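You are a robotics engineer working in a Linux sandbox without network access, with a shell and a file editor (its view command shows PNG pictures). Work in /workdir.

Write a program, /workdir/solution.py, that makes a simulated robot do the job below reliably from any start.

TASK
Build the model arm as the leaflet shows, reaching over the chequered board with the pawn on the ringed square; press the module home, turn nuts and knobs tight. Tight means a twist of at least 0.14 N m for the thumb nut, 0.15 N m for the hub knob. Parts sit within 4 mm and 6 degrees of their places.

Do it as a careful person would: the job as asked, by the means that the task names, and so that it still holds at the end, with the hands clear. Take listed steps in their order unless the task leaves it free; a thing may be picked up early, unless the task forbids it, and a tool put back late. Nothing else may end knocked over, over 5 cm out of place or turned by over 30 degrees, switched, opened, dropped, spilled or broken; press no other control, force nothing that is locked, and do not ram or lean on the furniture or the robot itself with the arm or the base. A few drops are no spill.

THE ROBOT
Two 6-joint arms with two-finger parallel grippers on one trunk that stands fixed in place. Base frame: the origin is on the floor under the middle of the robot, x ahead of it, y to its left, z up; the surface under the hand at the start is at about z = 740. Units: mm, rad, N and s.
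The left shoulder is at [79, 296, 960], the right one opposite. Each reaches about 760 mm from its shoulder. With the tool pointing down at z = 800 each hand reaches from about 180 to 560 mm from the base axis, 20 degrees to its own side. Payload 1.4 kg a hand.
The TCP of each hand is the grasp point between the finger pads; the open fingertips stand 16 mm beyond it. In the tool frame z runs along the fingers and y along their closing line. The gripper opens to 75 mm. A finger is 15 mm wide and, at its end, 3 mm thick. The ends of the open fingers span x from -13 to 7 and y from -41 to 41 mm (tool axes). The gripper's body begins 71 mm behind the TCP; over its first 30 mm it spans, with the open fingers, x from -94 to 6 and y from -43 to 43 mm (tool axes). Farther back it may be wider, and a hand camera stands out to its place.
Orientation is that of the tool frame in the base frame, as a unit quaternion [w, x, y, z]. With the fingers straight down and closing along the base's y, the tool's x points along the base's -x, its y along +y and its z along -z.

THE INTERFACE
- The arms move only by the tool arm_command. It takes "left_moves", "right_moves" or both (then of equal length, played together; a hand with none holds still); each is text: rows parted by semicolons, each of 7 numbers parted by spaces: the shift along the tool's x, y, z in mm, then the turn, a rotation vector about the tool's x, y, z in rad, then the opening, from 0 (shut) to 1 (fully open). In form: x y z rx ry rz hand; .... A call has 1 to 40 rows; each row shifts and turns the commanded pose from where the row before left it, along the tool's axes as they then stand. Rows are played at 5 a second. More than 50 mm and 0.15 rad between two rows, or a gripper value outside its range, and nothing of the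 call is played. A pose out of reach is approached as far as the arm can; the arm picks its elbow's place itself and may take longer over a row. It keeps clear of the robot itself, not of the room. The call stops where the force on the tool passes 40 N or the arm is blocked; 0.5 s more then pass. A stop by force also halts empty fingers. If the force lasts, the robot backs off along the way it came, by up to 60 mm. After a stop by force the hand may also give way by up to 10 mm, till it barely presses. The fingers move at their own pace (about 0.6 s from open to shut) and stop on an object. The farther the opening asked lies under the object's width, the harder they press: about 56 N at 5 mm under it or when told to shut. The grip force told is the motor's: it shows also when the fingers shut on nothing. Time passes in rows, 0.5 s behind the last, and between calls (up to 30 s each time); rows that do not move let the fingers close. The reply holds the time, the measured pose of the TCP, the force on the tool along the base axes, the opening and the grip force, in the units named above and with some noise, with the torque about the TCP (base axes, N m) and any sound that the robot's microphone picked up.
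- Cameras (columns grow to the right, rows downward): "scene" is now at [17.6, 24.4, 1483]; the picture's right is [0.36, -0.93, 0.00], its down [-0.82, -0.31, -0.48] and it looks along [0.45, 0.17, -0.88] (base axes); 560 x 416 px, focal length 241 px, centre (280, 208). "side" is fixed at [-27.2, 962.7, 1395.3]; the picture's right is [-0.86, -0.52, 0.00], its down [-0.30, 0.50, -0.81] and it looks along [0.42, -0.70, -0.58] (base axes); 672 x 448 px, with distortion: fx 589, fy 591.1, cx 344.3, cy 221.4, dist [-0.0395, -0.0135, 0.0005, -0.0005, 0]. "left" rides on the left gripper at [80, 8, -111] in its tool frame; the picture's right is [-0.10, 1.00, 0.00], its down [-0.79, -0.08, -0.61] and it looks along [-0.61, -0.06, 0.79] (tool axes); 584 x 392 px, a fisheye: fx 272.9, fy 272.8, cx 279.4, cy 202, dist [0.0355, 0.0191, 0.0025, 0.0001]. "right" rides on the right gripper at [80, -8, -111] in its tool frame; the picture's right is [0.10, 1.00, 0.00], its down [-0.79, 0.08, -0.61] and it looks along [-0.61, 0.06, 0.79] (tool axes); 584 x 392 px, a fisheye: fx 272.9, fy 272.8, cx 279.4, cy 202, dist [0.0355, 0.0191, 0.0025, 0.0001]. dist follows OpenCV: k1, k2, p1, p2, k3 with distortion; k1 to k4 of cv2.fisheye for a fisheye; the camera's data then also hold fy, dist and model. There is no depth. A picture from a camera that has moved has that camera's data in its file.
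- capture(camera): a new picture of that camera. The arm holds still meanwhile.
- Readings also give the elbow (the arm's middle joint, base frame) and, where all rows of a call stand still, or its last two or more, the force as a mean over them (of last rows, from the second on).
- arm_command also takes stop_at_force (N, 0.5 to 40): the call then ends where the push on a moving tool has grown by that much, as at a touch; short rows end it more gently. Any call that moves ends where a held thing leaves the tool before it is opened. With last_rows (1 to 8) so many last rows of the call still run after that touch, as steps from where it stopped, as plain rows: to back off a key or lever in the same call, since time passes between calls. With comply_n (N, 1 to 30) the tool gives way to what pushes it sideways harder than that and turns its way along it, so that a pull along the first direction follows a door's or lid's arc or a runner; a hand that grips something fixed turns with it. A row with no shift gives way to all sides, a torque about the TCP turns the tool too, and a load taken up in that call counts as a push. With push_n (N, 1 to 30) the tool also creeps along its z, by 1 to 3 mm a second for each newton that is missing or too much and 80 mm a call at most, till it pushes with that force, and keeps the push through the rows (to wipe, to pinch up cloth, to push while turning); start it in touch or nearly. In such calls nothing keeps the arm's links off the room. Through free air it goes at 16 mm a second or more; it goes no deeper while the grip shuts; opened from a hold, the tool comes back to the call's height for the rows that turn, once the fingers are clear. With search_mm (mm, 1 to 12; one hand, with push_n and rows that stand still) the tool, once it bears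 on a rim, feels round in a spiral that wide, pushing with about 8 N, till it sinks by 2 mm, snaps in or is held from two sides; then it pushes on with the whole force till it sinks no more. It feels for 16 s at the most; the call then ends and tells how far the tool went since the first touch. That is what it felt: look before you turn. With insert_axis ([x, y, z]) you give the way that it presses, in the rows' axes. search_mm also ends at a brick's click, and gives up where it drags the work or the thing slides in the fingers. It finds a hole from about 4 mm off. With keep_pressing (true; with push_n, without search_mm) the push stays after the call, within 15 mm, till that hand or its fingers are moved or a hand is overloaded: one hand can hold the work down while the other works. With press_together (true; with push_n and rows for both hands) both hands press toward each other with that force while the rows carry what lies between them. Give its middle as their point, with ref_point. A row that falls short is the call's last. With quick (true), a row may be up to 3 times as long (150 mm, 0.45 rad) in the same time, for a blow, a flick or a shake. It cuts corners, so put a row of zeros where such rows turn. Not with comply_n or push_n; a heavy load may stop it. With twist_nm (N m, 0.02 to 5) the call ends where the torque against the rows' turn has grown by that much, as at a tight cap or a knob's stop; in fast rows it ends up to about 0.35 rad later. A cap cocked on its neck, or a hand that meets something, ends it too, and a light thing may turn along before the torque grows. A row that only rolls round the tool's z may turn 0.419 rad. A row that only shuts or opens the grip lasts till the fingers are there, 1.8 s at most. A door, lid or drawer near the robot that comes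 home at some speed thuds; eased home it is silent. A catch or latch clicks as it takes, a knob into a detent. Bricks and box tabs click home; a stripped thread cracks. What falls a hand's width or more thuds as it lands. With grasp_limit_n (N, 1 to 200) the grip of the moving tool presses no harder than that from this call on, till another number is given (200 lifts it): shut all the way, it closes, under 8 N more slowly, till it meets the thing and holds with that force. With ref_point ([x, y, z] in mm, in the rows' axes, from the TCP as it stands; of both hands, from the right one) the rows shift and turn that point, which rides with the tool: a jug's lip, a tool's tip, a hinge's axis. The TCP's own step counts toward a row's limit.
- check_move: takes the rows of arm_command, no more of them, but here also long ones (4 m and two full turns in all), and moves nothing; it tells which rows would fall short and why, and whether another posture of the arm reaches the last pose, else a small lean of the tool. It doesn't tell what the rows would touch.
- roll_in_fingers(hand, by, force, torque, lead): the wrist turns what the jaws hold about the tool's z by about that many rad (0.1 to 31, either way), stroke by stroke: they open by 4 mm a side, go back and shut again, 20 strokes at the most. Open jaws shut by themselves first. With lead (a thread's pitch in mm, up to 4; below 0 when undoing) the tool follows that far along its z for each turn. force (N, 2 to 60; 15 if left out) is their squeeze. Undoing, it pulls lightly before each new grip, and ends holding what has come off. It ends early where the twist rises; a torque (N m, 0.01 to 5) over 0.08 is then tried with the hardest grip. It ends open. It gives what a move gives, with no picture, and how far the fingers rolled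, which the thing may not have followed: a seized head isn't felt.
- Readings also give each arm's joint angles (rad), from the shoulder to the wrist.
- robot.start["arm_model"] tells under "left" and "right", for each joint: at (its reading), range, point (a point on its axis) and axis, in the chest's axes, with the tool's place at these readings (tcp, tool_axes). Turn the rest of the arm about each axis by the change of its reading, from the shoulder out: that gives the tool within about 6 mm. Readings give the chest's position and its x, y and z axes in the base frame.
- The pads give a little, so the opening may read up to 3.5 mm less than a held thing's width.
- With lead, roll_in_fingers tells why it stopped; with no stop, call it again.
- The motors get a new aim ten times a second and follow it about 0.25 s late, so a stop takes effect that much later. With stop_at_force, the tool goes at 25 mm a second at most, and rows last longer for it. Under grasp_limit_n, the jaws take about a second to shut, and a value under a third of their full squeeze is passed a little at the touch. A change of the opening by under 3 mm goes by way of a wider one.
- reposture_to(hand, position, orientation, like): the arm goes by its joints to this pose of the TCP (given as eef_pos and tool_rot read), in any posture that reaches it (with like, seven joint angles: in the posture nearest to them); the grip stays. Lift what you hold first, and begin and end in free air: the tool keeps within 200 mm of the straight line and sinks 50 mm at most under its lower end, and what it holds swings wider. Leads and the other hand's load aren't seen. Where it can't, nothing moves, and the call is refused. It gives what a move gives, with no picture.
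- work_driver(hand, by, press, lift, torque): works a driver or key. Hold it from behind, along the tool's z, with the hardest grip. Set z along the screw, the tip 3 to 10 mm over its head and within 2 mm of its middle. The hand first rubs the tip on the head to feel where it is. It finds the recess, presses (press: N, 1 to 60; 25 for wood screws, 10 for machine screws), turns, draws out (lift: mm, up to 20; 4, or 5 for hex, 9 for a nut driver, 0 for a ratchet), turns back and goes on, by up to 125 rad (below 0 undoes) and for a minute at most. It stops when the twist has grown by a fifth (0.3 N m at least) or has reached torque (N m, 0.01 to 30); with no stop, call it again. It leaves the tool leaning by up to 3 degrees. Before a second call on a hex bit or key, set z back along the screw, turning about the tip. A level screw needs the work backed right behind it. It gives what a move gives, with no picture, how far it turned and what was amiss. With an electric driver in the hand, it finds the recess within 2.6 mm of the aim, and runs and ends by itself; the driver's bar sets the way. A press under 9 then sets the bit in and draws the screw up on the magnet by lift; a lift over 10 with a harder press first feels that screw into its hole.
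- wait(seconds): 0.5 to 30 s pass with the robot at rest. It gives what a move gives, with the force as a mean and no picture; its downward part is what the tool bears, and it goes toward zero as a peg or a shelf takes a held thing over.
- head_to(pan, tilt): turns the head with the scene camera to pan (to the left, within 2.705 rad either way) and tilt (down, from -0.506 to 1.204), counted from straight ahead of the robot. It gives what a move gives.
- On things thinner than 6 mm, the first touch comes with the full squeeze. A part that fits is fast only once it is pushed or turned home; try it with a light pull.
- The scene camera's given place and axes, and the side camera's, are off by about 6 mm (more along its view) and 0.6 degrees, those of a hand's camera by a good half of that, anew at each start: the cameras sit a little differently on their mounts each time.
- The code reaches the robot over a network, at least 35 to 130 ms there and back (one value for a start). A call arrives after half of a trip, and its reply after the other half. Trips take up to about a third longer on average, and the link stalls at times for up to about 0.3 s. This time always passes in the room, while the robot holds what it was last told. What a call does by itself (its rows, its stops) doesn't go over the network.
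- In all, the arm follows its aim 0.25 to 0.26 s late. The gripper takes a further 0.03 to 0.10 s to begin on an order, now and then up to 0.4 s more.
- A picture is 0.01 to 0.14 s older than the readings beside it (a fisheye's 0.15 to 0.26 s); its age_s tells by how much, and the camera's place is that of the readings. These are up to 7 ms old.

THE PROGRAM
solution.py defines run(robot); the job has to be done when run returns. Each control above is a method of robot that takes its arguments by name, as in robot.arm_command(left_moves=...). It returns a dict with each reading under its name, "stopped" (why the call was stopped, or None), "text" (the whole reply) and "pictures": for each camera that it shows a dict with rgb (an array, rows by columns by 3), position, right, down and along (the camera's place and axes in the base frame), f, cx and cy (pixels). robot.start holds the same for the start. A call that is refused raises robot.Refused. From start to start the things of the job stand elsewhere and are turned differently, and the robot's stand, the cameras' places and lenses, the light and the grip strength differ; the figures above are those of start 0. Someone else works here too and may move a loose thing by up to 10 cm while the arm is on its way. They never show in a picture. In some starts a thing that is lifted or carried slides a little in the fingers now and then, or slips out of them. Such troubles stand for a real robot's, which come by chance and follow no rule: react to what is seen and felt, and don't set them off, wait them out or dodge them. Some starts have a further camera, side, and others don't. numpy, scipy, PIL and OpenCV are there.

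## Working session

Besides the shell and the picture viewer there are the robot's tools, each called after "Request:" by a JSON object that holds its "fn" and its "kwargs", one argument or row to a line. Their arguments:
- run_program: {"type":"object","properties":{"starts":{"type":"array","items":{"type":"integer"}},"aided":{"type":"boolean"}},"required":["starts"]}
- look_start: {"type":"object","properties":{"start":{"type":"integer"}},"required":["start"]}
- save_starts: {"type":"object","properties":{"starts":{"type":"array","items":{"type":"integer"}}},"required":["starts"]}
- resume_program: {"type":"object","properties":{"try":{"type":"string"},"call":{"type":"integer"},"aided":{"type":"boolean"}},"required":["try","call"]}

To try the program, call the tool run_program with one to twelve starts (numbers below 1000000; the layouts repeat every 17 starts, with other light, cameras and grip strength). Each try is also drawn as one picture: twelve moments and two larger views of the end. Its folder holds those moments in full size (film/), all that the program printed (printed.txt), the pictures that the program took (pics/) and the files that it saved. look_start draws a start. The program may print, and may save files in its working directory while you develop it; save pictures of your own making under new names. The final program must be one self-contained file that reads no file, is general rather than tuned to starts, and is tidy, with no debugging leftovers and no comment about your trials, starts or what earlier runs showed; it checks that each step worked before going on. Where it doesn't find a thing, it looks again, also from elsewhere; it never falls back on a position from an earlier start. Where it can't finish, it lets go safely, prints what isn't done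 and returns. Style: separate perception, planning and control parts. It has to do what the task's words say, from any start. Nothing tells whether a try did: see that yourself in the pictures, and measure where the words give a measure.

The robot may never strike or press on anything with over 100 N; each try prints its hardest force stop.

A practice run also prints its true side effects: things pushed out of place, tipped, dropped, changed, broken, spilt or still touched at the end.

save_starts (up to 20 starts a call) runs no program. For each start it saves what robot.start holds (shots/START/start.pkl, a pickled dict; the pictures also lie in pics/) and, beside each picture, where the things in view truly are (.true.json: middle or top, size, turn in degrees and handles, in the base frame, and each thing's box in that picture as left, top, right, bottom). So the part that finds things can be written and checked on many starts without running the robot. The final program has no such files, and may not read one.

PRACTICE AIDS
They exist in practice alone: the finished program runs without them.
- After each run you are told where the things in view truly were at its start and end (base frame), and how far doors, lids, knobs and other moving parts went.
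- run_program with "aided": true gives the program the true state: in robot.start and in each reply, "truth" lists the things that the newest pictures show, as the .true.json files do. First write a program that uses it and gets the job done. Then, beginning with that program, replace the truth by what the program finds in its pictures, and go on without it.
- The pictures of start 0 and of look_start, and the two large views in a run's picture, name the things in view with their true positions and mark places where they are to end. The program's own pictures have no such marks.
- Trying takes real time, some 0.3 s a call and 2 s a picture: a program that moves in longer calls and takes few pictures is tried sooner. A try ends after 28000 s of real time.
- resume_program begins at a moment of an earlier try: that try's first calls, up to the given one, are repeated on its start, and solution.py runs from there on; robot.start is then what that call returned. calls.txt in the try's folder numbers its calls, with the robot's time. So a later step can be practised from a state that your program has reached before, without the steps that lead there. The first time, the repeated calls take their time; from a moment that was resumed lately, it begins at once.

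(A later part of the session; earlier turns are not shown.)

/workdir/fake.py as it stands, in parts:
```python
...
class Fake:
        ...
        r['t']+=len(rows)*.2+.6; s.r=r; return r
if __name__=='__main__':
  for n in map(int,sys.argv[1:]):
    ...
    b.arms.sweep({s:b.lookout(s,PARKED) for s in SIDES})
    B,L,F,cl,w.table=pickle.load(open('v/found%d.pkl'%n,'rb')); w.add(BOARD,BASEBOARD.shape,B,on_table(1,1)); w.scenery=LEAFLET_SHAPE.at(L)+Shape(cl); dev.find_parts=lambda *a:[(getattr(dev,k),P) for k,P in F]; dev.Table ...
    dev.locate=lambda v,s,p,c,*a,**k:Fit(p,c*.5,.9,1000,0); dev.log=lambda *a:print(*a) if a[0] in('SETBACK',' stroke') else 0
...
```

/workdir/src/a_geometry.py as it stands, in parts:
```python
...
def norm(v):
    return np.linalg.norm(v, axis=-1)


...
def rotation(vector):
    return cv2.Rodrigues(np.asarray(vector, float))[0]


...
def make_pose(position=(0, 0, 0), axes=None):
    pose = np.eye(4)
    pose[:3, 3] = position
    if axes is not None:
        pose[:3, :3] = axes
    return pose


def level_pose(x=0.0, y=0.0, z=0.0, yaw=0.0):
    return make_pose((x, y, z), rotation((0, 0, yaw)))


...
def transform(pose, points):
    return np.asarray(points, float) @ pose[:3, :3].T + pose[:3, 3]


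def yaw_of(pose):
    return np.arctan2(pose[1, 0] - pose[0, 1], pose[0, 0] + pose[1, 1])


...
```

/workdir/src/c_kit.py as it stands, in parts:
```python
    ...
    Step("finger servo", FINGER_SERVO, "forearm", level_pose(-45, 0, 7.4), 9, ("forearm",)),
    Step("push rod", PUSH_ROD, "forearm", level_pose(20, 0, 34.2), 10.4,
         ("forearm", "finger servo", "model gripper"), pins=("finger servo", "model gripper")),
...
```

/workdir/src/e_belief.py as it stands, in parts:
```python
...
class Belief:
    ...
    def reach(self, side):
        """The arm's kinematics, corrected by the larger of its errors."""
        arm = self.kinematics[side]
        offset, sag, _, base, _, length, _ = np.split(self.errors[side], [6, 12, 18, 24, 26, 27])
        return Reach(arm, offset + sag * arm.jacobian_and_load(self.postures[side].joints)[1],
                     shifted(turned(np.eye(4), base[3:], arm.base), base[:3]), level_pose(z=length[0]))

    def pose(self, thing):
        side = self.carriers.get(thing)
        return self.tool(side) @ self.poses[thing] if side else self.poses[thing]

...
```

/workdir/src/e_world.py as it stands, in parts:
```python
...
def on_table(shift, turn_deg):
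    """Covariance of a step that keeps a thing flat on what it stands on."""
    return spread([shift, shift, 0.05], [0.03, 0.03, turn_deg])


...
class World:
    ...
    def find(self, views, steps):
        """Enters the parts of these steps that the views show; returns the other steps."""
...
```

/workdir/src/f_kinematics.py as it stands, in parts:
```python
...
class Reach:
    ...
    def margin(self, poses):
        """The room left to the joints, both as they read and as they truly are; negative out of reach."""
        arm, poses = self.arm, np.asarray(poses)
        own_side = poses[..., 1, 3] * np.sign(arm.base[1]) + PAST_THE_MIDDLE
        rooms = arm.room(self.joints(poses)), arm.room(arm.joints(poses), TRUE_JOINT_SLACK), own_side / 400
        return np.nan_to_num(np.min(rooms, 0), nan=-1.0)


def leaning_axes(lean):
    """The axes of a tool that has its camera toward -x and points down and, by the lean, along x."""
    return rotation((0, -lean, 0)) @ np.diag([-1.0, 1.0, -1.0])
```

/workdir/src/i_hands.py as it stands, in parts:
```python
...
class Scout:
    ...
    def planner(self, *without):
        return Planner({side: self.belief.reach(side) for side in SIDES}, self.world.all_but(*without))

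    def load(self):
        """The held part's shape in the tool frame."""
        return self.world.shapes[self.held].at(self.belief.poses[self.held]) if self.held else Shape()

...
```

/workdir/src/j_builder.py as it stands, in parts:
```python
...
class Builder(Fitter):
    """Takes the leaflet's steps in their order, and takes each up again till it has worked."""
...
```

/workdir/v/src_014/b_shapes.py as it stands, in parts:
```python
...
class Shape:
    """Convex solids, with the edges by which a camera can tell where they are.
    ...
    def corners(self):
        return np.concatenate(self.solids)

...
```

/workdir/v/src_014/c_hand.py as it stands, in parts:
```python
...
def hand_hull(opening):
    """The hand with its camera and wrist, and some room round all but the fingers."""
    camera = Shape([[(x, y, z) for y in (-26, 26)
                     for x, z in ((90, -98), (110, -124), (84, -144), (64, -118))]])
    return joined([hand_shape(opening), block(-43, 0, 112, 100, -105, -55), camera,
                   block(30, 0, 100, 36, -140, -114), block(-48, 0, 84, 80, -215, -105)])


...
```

```bash
cd /workdir; cat > t54.py <<'E'
from fake import *
def setup(n,off=None):
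    f=Fake(n); b=Builder(f); w=b.world
    B,L,F,cl,w.table=pickle.load(open('v/found%d.pkl'%n,'rb')); w.add(BOARD,BASEBOARD.shape,B,on_table(1,1)); w.scenery=LEAFLET_SHAPE.at(L)+Shape(cl); dev.find_parts=lambda *a:[(getattr(dev,k),P) for k,P in F]; dev.TableMap=lambda *a:0; w.find([],STEPS)
    tb=[t for t in f.start['truth'] if 'cheq' in t['name']][0]; W=level_pose(*(np.array(tb['centre'][:2])-B[:2,3]))
    for k in w.shapes: b.belief.poses[k]=W@b.belief.poses[k]
    w.scenery=w.scenery.at(W)
    if off:
        for s in SIDES: b.belief.errors[s][3]=off*DEG; b.belief.errors[s][18]=off*3.85; b.belief.errors[s][20]=-off*.8
    return b
if __name__=='__main__':
    b=setup(5); P=b.belief.pose('push rod'); print(P[:3,3],yaw_of(P)/DEG,b.belief.pose(BOARD)[:3,3],yaw_of(b.belief.pose(BOARD))/DEG,b.world.scenery.solids[0].round())
    pl=b.planner('push rod')
    for s in SIDES:
        re=b.belief.reach(s); print(s,[norm((transform(P,(x,0,0))-re.arm.base)[:2]).round() for x in (-71,0,71)])
    for roll in (0,45,90,115):
        o=[]
        for lean in (30,40,50,55,60,65):
            ax=leaning_axes(lean*DEG)@rotation((0,0,roll*DEG)); H=hand_hull(0).corners@ax.T; tip=H[H[:,2].argsort()]; tips=(hand_hull(0).corners[:,2]>15)
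            ok=H[~tips,2].min()-H[tips,2].min()
            r=max([r for r in range(500,800,2) if re.margin(make_pose(re.arm.base*(1,1,0)+(r,0,741-H[tips,2].min()),ax))>.02],default=0)
            o.append('%d:%d(%d)'%(lean,r+H[tips,0].mean(),ok))
        print(roll,o)
E
python t54.py
```

```text
[713.58  -6.17 740.  ] 99.30047817077225 [551.  35. 740.] -91.15129504146016 [[ 931.  202. 1004.]
 [ 796.  208.  738.]
 [ 774. -213.  739.]
 [ 908. -220. 1005.]
 [ 928.  202. 1005.]
 [ 794.  208.  739.]
 [ 771. -213.  740.]
 [ 906. -220. 1006.]]
left [np.float64(764.0), np.float64(722.0), np.float64(684.0)]
right [np.float64(702.0), np.float64(717.0), np.float64(738.0)]
0 ['30:622(20)', '40:664(18)', '50:700(9)', '55:717(-4)', '60:729(-19)', '65:742(-34)']
45 ['30:632(19)', '40:672(16)', '50:708(13)', '55:723(3)', '60:735(-8)', '65:744(-21)']
90 ['30:659(18)', '40:694(15)', '50:724(9)', '55:736(2)', '60:745(-5)', '65:752(-12)']
115 ['30:675(14)', '40:710(1)', '50:736(-16)', '55:744(-25)', '60:751(-35)', '65:756(-43)']
```

```bash
cd /workdir; ls; wc -l src/*.py; cat devrun.py; cat ed.py; cat fake.py
```

```text
__pycache__
calib.py
dev.py
devrun.py
ed.py
errs.py
exp.py
fake.py
fin.py
fl.py
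lg.py
lib0.py
mont.py
pics
rec.py
runs
shots
show.py
solution.py
src
start0
t1.py
t10.py
t11.py
t12.py
t13.py
t14.py
t15.py
t16.py
t17.py
t18.py
t19.py
t2.py
t20.py
t21.py
t22.py
t23.py
t24.py
t25.py
t26.py
t27.py
t28.py
t29.py
t3.py
t30.py
t31.py
t32.py
t33.py
t34.py
t35.py
t4.py
t40.py
t41.py
t42.py
t43.py
t44.py
t45.py
t46.py
t47.py
t48.py
t49.py
t5.py
t50.py
t51.py
t52.py
t53.py
t54.py
t6.py
t7.py
t8.py
t9.py
up.py
v
yaws.py
   130 src/a_geometry.py
   232 src/b_shapes.py
    32 src/c_hand.py
   186 src/c_kit.py
   209 src/d_vision.py
   191 src/d_x_finding.py
   173 src/e_belief.py
   147 src/e_world.py
   109 src/f_kinematics.py
   261 src/g_planning.py
   167 src/h_arms.py
   164 src/i_hands.py
   441 src/j_builder.py
  2442 total
from dev import *
import traceback
class Late(BaseException): pass
def go(b,R,first=0,last=99,cap=2100):
    out=[]
    R.cap=cap; R.Late=Late
    for i,step in list(enumerate(STEPS))[first:last]:
        save_state(b,i); t0=R.last['t']
        try: b.take_step(step); out.append('%d:%.0f'%(i,R.last['t']-t0))
        except Late: out.append('%d LATE'%i); break
        except Setback as e:
            out.append('%d FAIL %s'%(i,e)); log('FAIL',step.name,e); save_state(b,i+100); break
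        except Exception:
            log(traceback.format_exc()); out.append('%d CRASH'%i); break
    else:
        save_state(b,min(last,len(STEPS)))
    print(' '.join(out)); R.cap=1e9
    try: b.park()
    except Exception as e: log('park',e)
def number(): return int(os.getcwd().split('start')[-1])
def sub(f,*pairs):
    p='/workdir/src/'+f; s=open(p).read()
    for a,b in zip(pairs[::2],pairs[1::2]):
        if isinstance(a,tuple):
            i=s.index(a[0]); j=s.index(a[1],i+1) if a[1] else len(s); s=s[:i]+b+s[j:]
        else:
            assert s.count(a)==1,(f,s.count(a),a); s=s.replace(a,b)
    open(p,'w').write(s)
"""A kinematic stand-in that replays survey pictures, to catch coding slips."""
from dev import *
import dev
class Fake:
    Refused=RuntimeError
    def __init__(s,n):
        s.d='runs/006_start%d'%n; s.start,s.R=record(s.d); s.r=dict(s.start); s.K={k:Kinematics(s.start['arm_model'][k],make_pose(s.start['chest position'])) for k in SIDES}
        s.C={k:quaternion_pose(s.r[k+'_eef_pos'],s.r[k+'_tool_rot']) for k in SIDES}; s.w=0; s.pics=0; s.calls=0
    def head_to(s,**k): return s.r
    def capture(s,camera): s.pics+=1; return {'pictures':{camera:picture(s.d,s.R[2])[1] if camera=='scene' else s.start['pictures'][camera]}}
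    def arm_command(s,**kw):
        r=dict(s.r,stopped=None,text='heard: snap',pictures={}); s.calls+=1
        for k in SIDES:
            if k+'_moves' in kw:
                rows=[np.array(x.split(),float) for x in kw[k+'_moves'].split(';')]; assert len(rows)<=40
                for x in rows:
                    assert norm(x[:3])<=50 and norm(x[3:6])<=.15*(1+2*(kw.get('quick',0))) and 0<=x[6]<=1; s.C[k]=s.C[k]@make_pose(x[:3],rotation(x[3:6])); q=s.K[k].joints(s.C[k])
                    if not ((q>s.K[k].limits[:,0]-[0,0,.11,0,0,0])&(q<s.K[k].limits[:,1])).all(): print('LIMIT',q)
                r[k+'_eef_pos']=s.C[k][:3,3]; r[k+'_joint angles']=np.insert(q,2,0); r[k+'_gripper_width']=max(x[6]*75,s.w); r[k+'_torque']=[0,0,.3]
        if 'twist_nm' in kw:
            s.k=getattr(s,'k',0)+1
            if s.k%6 in (5,0): r['stopped']='torque grew'
        r['t']+=len(rows)*.2+.6; s.r=r; return r
if __name__=='__main__':
  for n in map(int,sys.argv[1:]):
    f=Fake(n); b=Builder(f); t0=time.time(); w=b.world
    for s in SIDES: w.mount_camera(s,f.start['pictures'][s],75)
    b.arms.sweep({s:b.lookout(s,PARKED) for s in SIDES})
    B,L,F,cl,w.table=pickle.load(open('v/found%d.pkl'%n,'rb')); w.add(BOARD,BASEBOARD.shape,B,on_table(1,1)); w.scenery=LEAFLET_SHAPE.at(L)+Shape(cl); dev.find_parts=lambda *a:[(getattr(dev,k),P) for k,P in F]; dev.TableMap=lambda *a:0; w.find([],STEPS)
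    dev.locate=lambda v,s,p,c,*a,**k:Fit(p,c*.5,.9,1000,0); dev.log=lambda *a:print(*a) if a[0] in('SETBACK',' stroke') else 0
    def pick(step,t,p=b.pick): f.w=t.grip.width-1; p(step,t)
    b.pick=pick
    for st in STEPS:
        try: b.take_step(st)
        except Setback as e: print(n,st.name,e); break
    print(n,'t',f.r['t'],f.pics,f.calls,'cpu',time.time()-t0); dev.locate=locate
```

```bash
cd /workdir; cat src/j_builder.py
```

```text
# =============================================================================
# Control: handling the parts
# =============================================================================

FULL_GRIP = 200
SEATED, ALMOST_SEATED = 1.2, 3.0
WIDEST_CIRCLE = 7.6
PRESS_FORCES = (7, 14, 22)
TIGHT_TWIST = 0.22  # N m, well over what the nuts and knobs need
MOST_TURNS = 11
FAINT_SUPPORT = 0.33


class Fitter(Scout):
    """Picks parts up, feels them into their seats and turns them tight."""

    def landmarks(self, step):
        return dict.fromkeys(step.landmarks, SHAKE)

    # ----- picking up

    def berth(self, step):
        pose = self.belief.pose(step.name)
        if STAND in self.world.shapes and norm(pose[:2, 3] - self.belief.pose(STAND)[:2, 3]) < 8:
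            return Berth(pose, STAND_DEPTH)
        aside, height = self.world.misfit(step)[:2]
        return Berth(pose, max(step.entry + step.hurdle - height, 0) * (aside < 12))

    def pick(self, step, transfer):
        arms, belief, thing, side, grip = self.arms, self.belief, step.name, transfer.side, transfer.grip
        source = self.berth(step)
        rise = headroom(step.kind, grip, Berth(source.pose))
        self.travel(side, raised(source.pose @ transfer.approach, rise), transfer.pick_opening)
        self.confirm(step, source)
        goal = belief.pose(thing) @ transfer.approach
        if norm(goal[:2, 3] - belief.tool(side)[:2, 3]) > 3:
            arms.move(side, raised(goal, rise - 4))
        self.descend(goal, grounded=grip.tip < 3)
        self.shut_on(grip)
        self.attach(step, transfer)
        self.rise(source.depth + HOVER + 4, pace=10)

    def confirm(self, step, source):
        """Looks whether a part is still at its berth, and learns its pose there."""
        in_stand = source.depth == STAND_DEPTH
        upsets = {STAND: on_table(8, 10)} if in_stand else {}
        fit = self.look({**upsets, step.name: on_table(8, 10)})[step.name]
        if not fit.good:
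            self.world.lose(step.name, *upsets)
            raise Setback("the part is not where it was")
        change = step_between(source.pose, self.belief.pose(step.name))
        if norm(change[:3]) > 7 or norm(change[3:]) > 8 * DEG and step.kind.turns != ROUND:
            raise Setback("the part has moved")

    def descend(self, goal, grounded):
        """Lowers the open hand to a pose; `grounded` fingertips go on till they touch."""
        arms, side = self.arms, self.side
        for height in (8, 3.5, 0, 0):
            arms.move(side, raised(goal, height - 2.5 * (grounded and not height)), pace=10)
            offset = step_between(goal, self.belief.tool(side))
            log('  descend', sv(offset), arms.lift_force(side))  #DEV
            if offset[2] < (0.3 if grounded else 1.5):
                return
        if offset[2] > 2.5:
            raise Setback("the fingers have landed on something")

    def shut_on(self, grip):
        self.arms.set_opening(self.side, 0, grasp_limit_n=FULL_GRIP)
        log('  shut', self.arms.width(self.side), grip.width)  #DEV
        if not max(grip.width - 5, 1) < self.arms.width(self.side) < grip.width + 3:
            raise Setback("the fingers have missed the part")

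    def attach(self, step, transfer):
        """Notes that a part now rides in a hand, squared and centred by the jaws."""
        belief, thing, side, grip = self.belief, step.name, transfer.side, transfer.grip
        tool = belief.tool(side)
        pose = belief.pose(thing) @ transfer.approach @ inverse(transfer.grasp)
        middle = transform(pose, (grip.x, grip.y, grip.tip + 3))
        across = pose[:3, :3] @ transfer.grasp[:3, 1]
        flat = grip.across != "any" and step.kind.turns != ROUND
        twist = np.cross(across, tool[:3, 1])
        pose = turned(pose, twist if flat else twist * (1, 1, 0), middle)
        pose = shifted(pose, -tool[:3, 1] * ((middle - tool[:3, 3]) @ tool[:3, 1]))
        belief.put(thing, pose, spread(0.01, 0.01), side, side)
        axes = np.c_[np.cross(tool[:3, 1], UP), tool[:3, 1], UP]
        rough = 3 if grip.swing or grip.roll else 1
        belief.loosen([thing], rough ** 2 * spread([1.0, 0.4, 0.7], [0.7, 1.0, 0.7 if flat else 2], axes), middle)
        self.held = thing

    # ----- putting in place

    def carry(self, pose, **options):
        """Takes the held part straight to a pose."""
        self.arms.move(self.side, self.tool_for(pose), **options)

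    def tool_for(self, pose):
        return pose @ inverse(self.belief.poses[self.held])

    def offset_from(self, seat):
        return step_between(seat, self.belief.pose(self.held))

    def look_at_load(self, landmarks):
        tool = self.belief.tool(self.side)
        lever = step_carrier(self.belief.pose(self.held)[:3, 3] - transform(tool, (0, 0, 10)))
        slip = lever @ spread([3, 0.4, 3], [2, 8, 3], tool) @ lever.T
        fit = self.look({**landmarks, self.held: slip})[self.held]
        if fit.support < FAINT_SUPPORT and fit.samples > 40:
            raise Setback("the part is not seen in the fingers")

    def set_down(self, step, pose, opening):
        """Puts the held part on the table."""
        self.travel(self.side, self.tool_for(raised(pose, HOVER + 4)))
        self.carry(raised(pose, 4))
        self.carry(raised(pose, -4), pace=4, free=False)
        log('  set down', sv(self.offset_from(pose)))  #DEV
        pose = self.belief.pose(step.name)
        self.release(step, opening, level_pose(*pose[:2, 3], TABLE_Z, yaw_of(pose)), on_table(2, 3), None)

    def release(self, step, opening, pose, doubt, base, depth=0.0):
        """Lets go of the held part, which then has this pose, and lifts the hand clear of it."""
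        tips = transform(self.belief.tool(self.side), (0, 0, FINGERTIP))[2] - 5
        self.arms.relax(self.side)
        self.belief.put(step.name, pose, doubt, base)
        self.held = None
        self.arms.set_opening(self.side, opening)
        self.rise(pose[2, 3] + max(step.kind.shape.height, depth) + HOVER - tips, rest=1)

    def insert(self, step, transfer):
        """Brings the held part over its seat and feels it in."""
        belief, world, side = self.belief, self.world, self.side
        pitch = 2 * np.pi / step.kind.turns
        turn = level_pose(yaw=pitch * round(yaw_of(inverse(world.seat(step)) @ transfer.target.pose) / pitch))
        self.arms.heard_snap = False
        for _ in range(4):
            self.travel(side, self.vantage(step, world.seat(step) @ turn))
            self.look_at_load(self.landmarks(step))
            check(self, step.name)  #DEV
            seat = world.seat(step) @ turn
            self.line_up(seat @ level_pose(z=step.entry), step.hurdle)
            if (self.feel_in(step.kind, seat @ level_pose(z=step.drive), step.entry - step.drive)
                    and (step.kind is not MODULE or self.press_home(seat))):
                break
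            self.arms.relax(side)
            self.rise(step.entry + step.hurdle + HOVER - self.offset_from(seat)[2], pace=8)
            belief.loosen([self.held], spread(0.3, 0.7))
            world.jostle(step.base)
        else:
            raise Setback("the part does not go in")
        world.mounted.append(step.name)
        self.release(step, transfer.release_opening,
                     world.seat(step) @ level_pose(z=step.drive * (step.kind in SCREWED)),
                     spread([0.7, 0.7, 0.7], [1, 1, 2]), step.base, step.entry + step.hurdle)
        world.jostle(step.base)

    def vantage(self, step, seat):
        """A tool pose that has the held part over its seat and the seat's rim or pins in view."""
        side = self.side
        marks = self.world.all_but(step.name).edges[:, :3]
        local = transform(inverse(seat), marks)
        marks = marks[(np.abs(local[:, 2] - step.entry) < 3) & (norm(local[:, :2]) < step.kind.shape.radius + 3)]
        width = round(self.arms.width(side))
        return self.planner(step.name).vantage(
            side, self.tool_for(raised(seat, step.entry + step.hurdle + HOVER)), hand_hull(width) + self.load(),
            hand_shape(width) + self.load(), self.belief.poses[CAMERAS[side]], marks)

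    def line_up(self, mouth, hurdle):
        """Brings the held part over the mouth, and lowers it, correcting, till it is about to touch."""
        for _ in range(2):
            if norm(self.offset_from(mouth)[:2]) > 4:
                self.carry(mouth @ level_pose(z=hurdle + HOVER - 2))
        for height in (6, 4, 2.5, 2, 1.5):
            self.carry(mouth @ level_pose(z=height))
            offset = self.offset_from(mouth)
            log('  line', sv(offset))  #DEV
            check(self, self.held, False)  #DEV
            if offset[2] < 4 and norm(offset[:2]) < 0.9 or offset[2] < 0.8:
                break

    def feel_in(self, kind, seat, entry):
        """Lowers the held part, and rubs it round in widening circles where it sticks.

        On the rim the hand corrects its aim; once the part is in, the hand gives way to it.
        """
        lowest = self.offset_from(seat)[2]
        radius, force, aim = 0.0, 0.0, np.zeros(3)
        for _ in range(30):
            way = 1 if radius else min(7 if lowest > entry - 1 else 12, lowest + 3.5)
            end = self.rub(kind, shifted(seat @ level_pose(z=lowest - way), aim), radius, force)
            offset = transform(inverse(seat), self.belief.pose(self.held)[:3, 3])
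            astray = seat[:3, :2] @ offset[:2]
            sunk, lowest = lowest - offset[2], min(lowest, offset[2])
            inside, push = lowest < entry - 2.5, self.arms.lift_force(self.side)
            log('  feel r%.1f' % radius, sv(self.offset_from(seat)), push, force, aim)  #DEV
            check(self, self.held, False)  #DEV
            if entry and inside and norm(astray) > 4.5 + 0.4 * radius:
                return False
            if lowest < SEATED or lowest < ALMOST_SEATED and (radius > 2 or not entry and force):
                return True
            aim += 0.5 * (astray - 0.3 * end - aim) if inside else 0.4 * (0.7 * end - astray)
            if sunk > (2 if radius else 0.55 * way):
                radius = force = 0.0
            elif not radius and push < 1.2 and force < 0.5:
                force += 0.8
            else:
                force = np.clip(force + 0.4 * ((2.2 if inside else 1.2) - push), 0.8, 4)
                radius = max(radius + 1, 1.5) * bool(entry)
            if radius > WIDEST_CIRCLE:
                break
        return kind in SCREWED and inside

    def rub(self, kind, pose, radius, force):
        """Presses the held part toward a pose, circling and twisting; returns where the circle ends."""
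        arms, side = self.arms, self.side
        centre = stepped(arms.command_for(side, self.tool_for(pose)), force * arms.sag(side, pose[:3, 3]))
        if not radius:
            arms.glide(side, centre, 4)
            return np.zeros(3)
        pivot = centre[:3, 3] + pose[:3, 3] - self.tool_for(pose)[:3, 3]
        twist = min(0.45 * radius / kind.shape.radius, 8 * DEG) * (kind.turns != ROUND)
        angles = 8.8 * radius + 0.88 * np.arange(10)
        shifts = radius * np.c_[np.cos(angles), np.sin(angles), 0 * angles]
        arms.play({side: [shifted(turned(centre, UP * twist * np.sin(1.37 * angle), pivot), shift)
                          for angle, shift in zip(angles, shifts)]})
        return shifts[-1]

    def press_home(self, seat):
        """Presses the held part harder and harder till it snaps in."""
        arms, side = self.arms, self.side
        for force in PRESS_FORCES:
            if not arms.heard_snap:
                arms.glide(side, stepped(arms.reading(side), force * arms.sag(side, seat[:3, 3])), 6)
                log('  press', force, sv(self.offset_from(seat)), arms.reply[side + '_force'])  #DEV
        return arms.heard_snap

    # ----- turning

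    def screw(self, step):
        """Turns a nut or knob down, stroke by stroke, till it is tight on two strokes running."""
        arms, world = self.arms, self.world
        grip = Grip(0, 0, "y", step.kind.grips[0].width, 6.5)
        seat = levelled(world.seat(step))
        side, first, angle = self.planner(step.name).stroke(grip, seat)
        if not angle:
            raise Setback("there is no room to turn it")
        log(' stroke', side, angle / DEG, np.arccos(-first[2, 2]) / DEG)  #DEV
        grasp, opening = inverse(seat) @ first, grip.width + 2 * STROKE_GAP
        pace = min(0.4, 22 / (44 + 200 * norm(first[:2, 2])))
        self.travel(side, raised(first, 26), opening)
        resisted = False
        for stroke in range(int(2 * np.pi * MOST_TURNS / angle)):
            if stroke % 5 == 0:
                world.jostle((*step.landmarks, BOARD)[0])
                self.look(self.landmarks(step))
                seat[:3, 3] = world.seat(step)[:3, 3]
            if stroke == 0:
                arms.move(side, raised(seat @ grasp, 20))
                self.descend(seat @ grasp, False)
            self.settle(seat @ grasp)
            self.shut_on(grip)
            stopped = self.turn(seat, grasp, *((min(angle, 0.9), 0.1) if resisted else (angle, pace)))
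            check(self, step.base)  #DEV
            arms.set_opening(side, opening)
            if stopped and resisted:
                self.belief.put(step.name, world.seat(step), spread(0.5, 1), step.base)
                return self.rise(26, rest=1)
            resisted = stopped
            self.turn_back(seat, grasp, pace)
        raise Setback("it does not get tight")

    def settle(self, goal):
        """Corrects the hand's pose if it has come to rest too far from the goal."""
        for _ in range(2):
            offset = step_between(goal, self.belief.tool(self.side))
            log('  settle', sv(offset))  #DEV
            if norm(offset[:3]) < 2.5:
                return
            self.arms.move(self.side, goal)

    def turn(self, seat, grasp, angle, pace):
        """Turns the shut hand clockwise about the seat; tells whether the twist has stopped it."""
        tools = [seat @ level_pose(z=-1.5 * share, yaw=-share * angle) @ grasp
                 for share in eased(int(angle / pace) + 1)]
        try:
            self.arms.play({self.side: [self.arms.command_for(self.side, tool) for tool in tools]},
                           quick=pace > ROW_TURN, twist_nm=TIGHT_TWIST)
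        except OutOfReach:
            pass
        except Setback as stop:
            if "torque grew" in str(stop):
                return True
            if "left the tool" not in str(stop):
                raise
        log('  turned', self.arms.width(self.side), sv(step_between(tools[-1], self.belief.tool(self.side))), self.arms.reply[self.side + '_torque'][2])  #DEV
        return False

    def turn_back(self, seat, grasp, pace):
        """Swings the open hand back round the seat to where its strokes begin."""
        arms, side = self.arms, self.side
        angle = wrap(-yaw_of(inverse(seat) @ self.belief.tool(side) @ inverse(grasp)) - 2) + 2
        tools = [seat @ level_pose(yaw=(share - 1) * angle) @ grasp for share in eased(int(abs(angle) / pace) + 1)]
        with contextlib.suppress(OutOfReach):
            arms.play({side: [arms.command_for(side, tool) for tool in tools]}, quick=True)
            arms.retrim(side, 0.5)

    def straighten(self, step):
        """Turns a link, within the play of its hub, to the way that the leaflet shows it."""
        arms, belief, thing = self.arms, self.belief, step.name
        straight_pose = belief.pose(thing) @ level_pose(yaw=-self.world.skew(thing))
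        transfer = self.planner(thing).transfer(step.kind, Berth(belief.pose(thing)), Berth(straight_pose))
        log(' straighten', thing, self.world.skew(thing) / DEG, transfer and (transfer.side, transfer.grip))  #DEV
        if not transfer or transfer.grip.swing or transfer.grip.roll:
            return
        side = transfer.side
        self.travel(side, raised(belief.pose(thing) @ transfer.grasp, 30), transfer.pick_opening)
        self.look({thing: SHAKE})
        self.descend(belief.pose(thing) @ transfer.grasp, False)
        self.shut_on(transfer.grip)
        goal = belief.pose(thing) @ level_pose(yaw=-self.world.skew(thing)) @ transfer.grasp
        goal[2, 3] = belief.tool(side)[2, 3]
        for _ in range(3):
            arms.move(side, goal)
            log('  twisted', sv(step_between(goal, belief.tool(side))), arms.reply[side + '_torque'][2])  #DEV
        arms.relax(side)
        arms.set_opening(side, transfer.pick_opening)
        self.world.move(thing, belief.pose(thing) @ level_pose(yaw=-self.world.skew(thing)), on_table(0.3, 2))
        self.rise(30, rest=1)
        self.look({thing: SHAKE})
        log(' skew', self.world.skew(thing) / DEG)  #DEV
        check(self, thing)  #DEV


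# =============================================================================
# Control: the job
# =============================================================================

ATTEMPTS = 6
GROSS_MISFIT = np.array([4.5, 5.0, 8 * DEG])
LARGEST_SKEW = 1.5 * DEG


class Builder(Fitter):
    """Takes the leaflet's steps in their order, and takes each up again till it has worked."""

    def place(self, step):
        world, thing = self.world, step.name
        for _ in range(3):
            route = self.planner(thing).route(step.kind, self.berth(step), Berth(world.seat(step), step.entry + step.hurdle),
                                              world.table)
            if not route:
                break
            log('==', thing, [(t.side, round(t.cost, 1), tuple(round(x, 2) if isinstance(x, float) else x for x in vars(t.grip).values()), round(np.arcsin(-t.grasp[2, 0]) / DEG)) for t in route])  #DEV
            self.pick(step, route[0])
            if len(route) == 1:
                return self.insert(step, route[0])
            self.set_down(step, route[0].target.pose, route[0].release_opening)
        raise Setback("no hand can take it to its place")

    def inspect(self, step):
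        """Looks whether a part is on its seat, in case of doubt also from other sides."""
        world, thing = self.world, step.name
        point, best = world.seat(step)[:3, 3], 0.0
        drive = np.array([0, step.drive / 2, 0])
        for aside in (0, 70, -70):
            if aside and not self.overlook(self.side, point, aside, 10):
                continue
            fit = self.look({**self.landmarks(step), thing: spread([2, 2, 4], [4, 4, 5])})[thing]
            log(' misfit', fit.good, world.misfit(step) / (1, 1, DEG))  #DEV
            check(self, thing)  #DEV
            best = max(best, fit.support)
            seated = (np.abs(world.misfit(step) - drive) < GROSS_MISFIT + drive).all()
            if seated and best > GOOD_SUPPORT - 0.08 * bool(aside):
                return
        world.mounted.remove(thing)
        if best < GOOD_SUPPORT:
            world.lose(thing)
        raise Setback("the part does not sit right")

    def note_drop(self, step):
        """Works out where to look for a part that has left the fingers."""
        world, self.held = self.world, None
        if world.misfit(step)[0] < 6:
            self.belief.put(step.name, world.seat(step) @ level_pose(z=step.drive), spread(1, 2), step.base)
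            world.mounted.append(step.name)
        elif self.berth(step).depth == STAND_DEPTH:
            self.belief.put(step.name, raised(self.belief.pose(STAND), STAND_FLOOR), spread(1, 2), STAND)
        else:
            world.lose(step.name)

    def recover(self, step, setback):
        """Leaves the working hand empty and clear after a setback."""
        arms, side = self.arms, self.side
        if side:
            arms.relax(side)
            if self.held and arms.width(side) < 1.5:
                self.note_drop(step)
            if not self.held and not arms.openings[side]:
                arms.set_opening(side, min(arms.width(side) + 12, FULL_OPENING))
            self.rise(self.berth(step).depth + 5 if self.held else 25)
        if isinstance(setback, BoardLost):
            self.refind_board()
        if self.held:
            width = round(arms.width(side))
            spot = self.planner(self.held).resting_place(step.kind, side, inverse(self.belief.poses[self.held]),
                                                         width, self.world.table)
            if spot is None:
                raise Setback("there is no room to put the part down")
            self.set_down(step, spot.pose, min(width + 12, FULL_OPENING))

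    def persist(self, action, step):
        """Does something with a step's part, and after a setback does it again."""
        trouble = None
        for _ in range(ATTEMPTS):
            try:
                if trouble:
                    self.recover(step, trouble)
                if step.name not in self.world.shapes:
                    self.seek(step, self.world.last_seen.get(step.name, self.belief.pose(BOARD)[:3, 3]))
                return action(step)
            except Setback as setback:
                trouble = setback
                log('SETBACK', step.name, setback)  #DEV
        raise trouble

    def mount(self, step):
        if step.name not in self.world.mounted:
            self.place(step)
        if step.kind in SCREWED:
            self.screw(step)
        else:
            self.inspect(step)

    def true_up(self):
        """Straightens the links that are mounted."""
        for step in [step for step in STEPS if step.kind in LINKS and step.name in self.world.mounted] * 3:
            if abs(self.world.skew(step.name)) > LARGEST_SKEW:
                self.persist(self.straighten, step)

    def take_step(self, step):
        self.persist(self.mount, step)
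        if step.kind is HUB_KNOB or step is STEPS[-1]:
            self.true_up()
```

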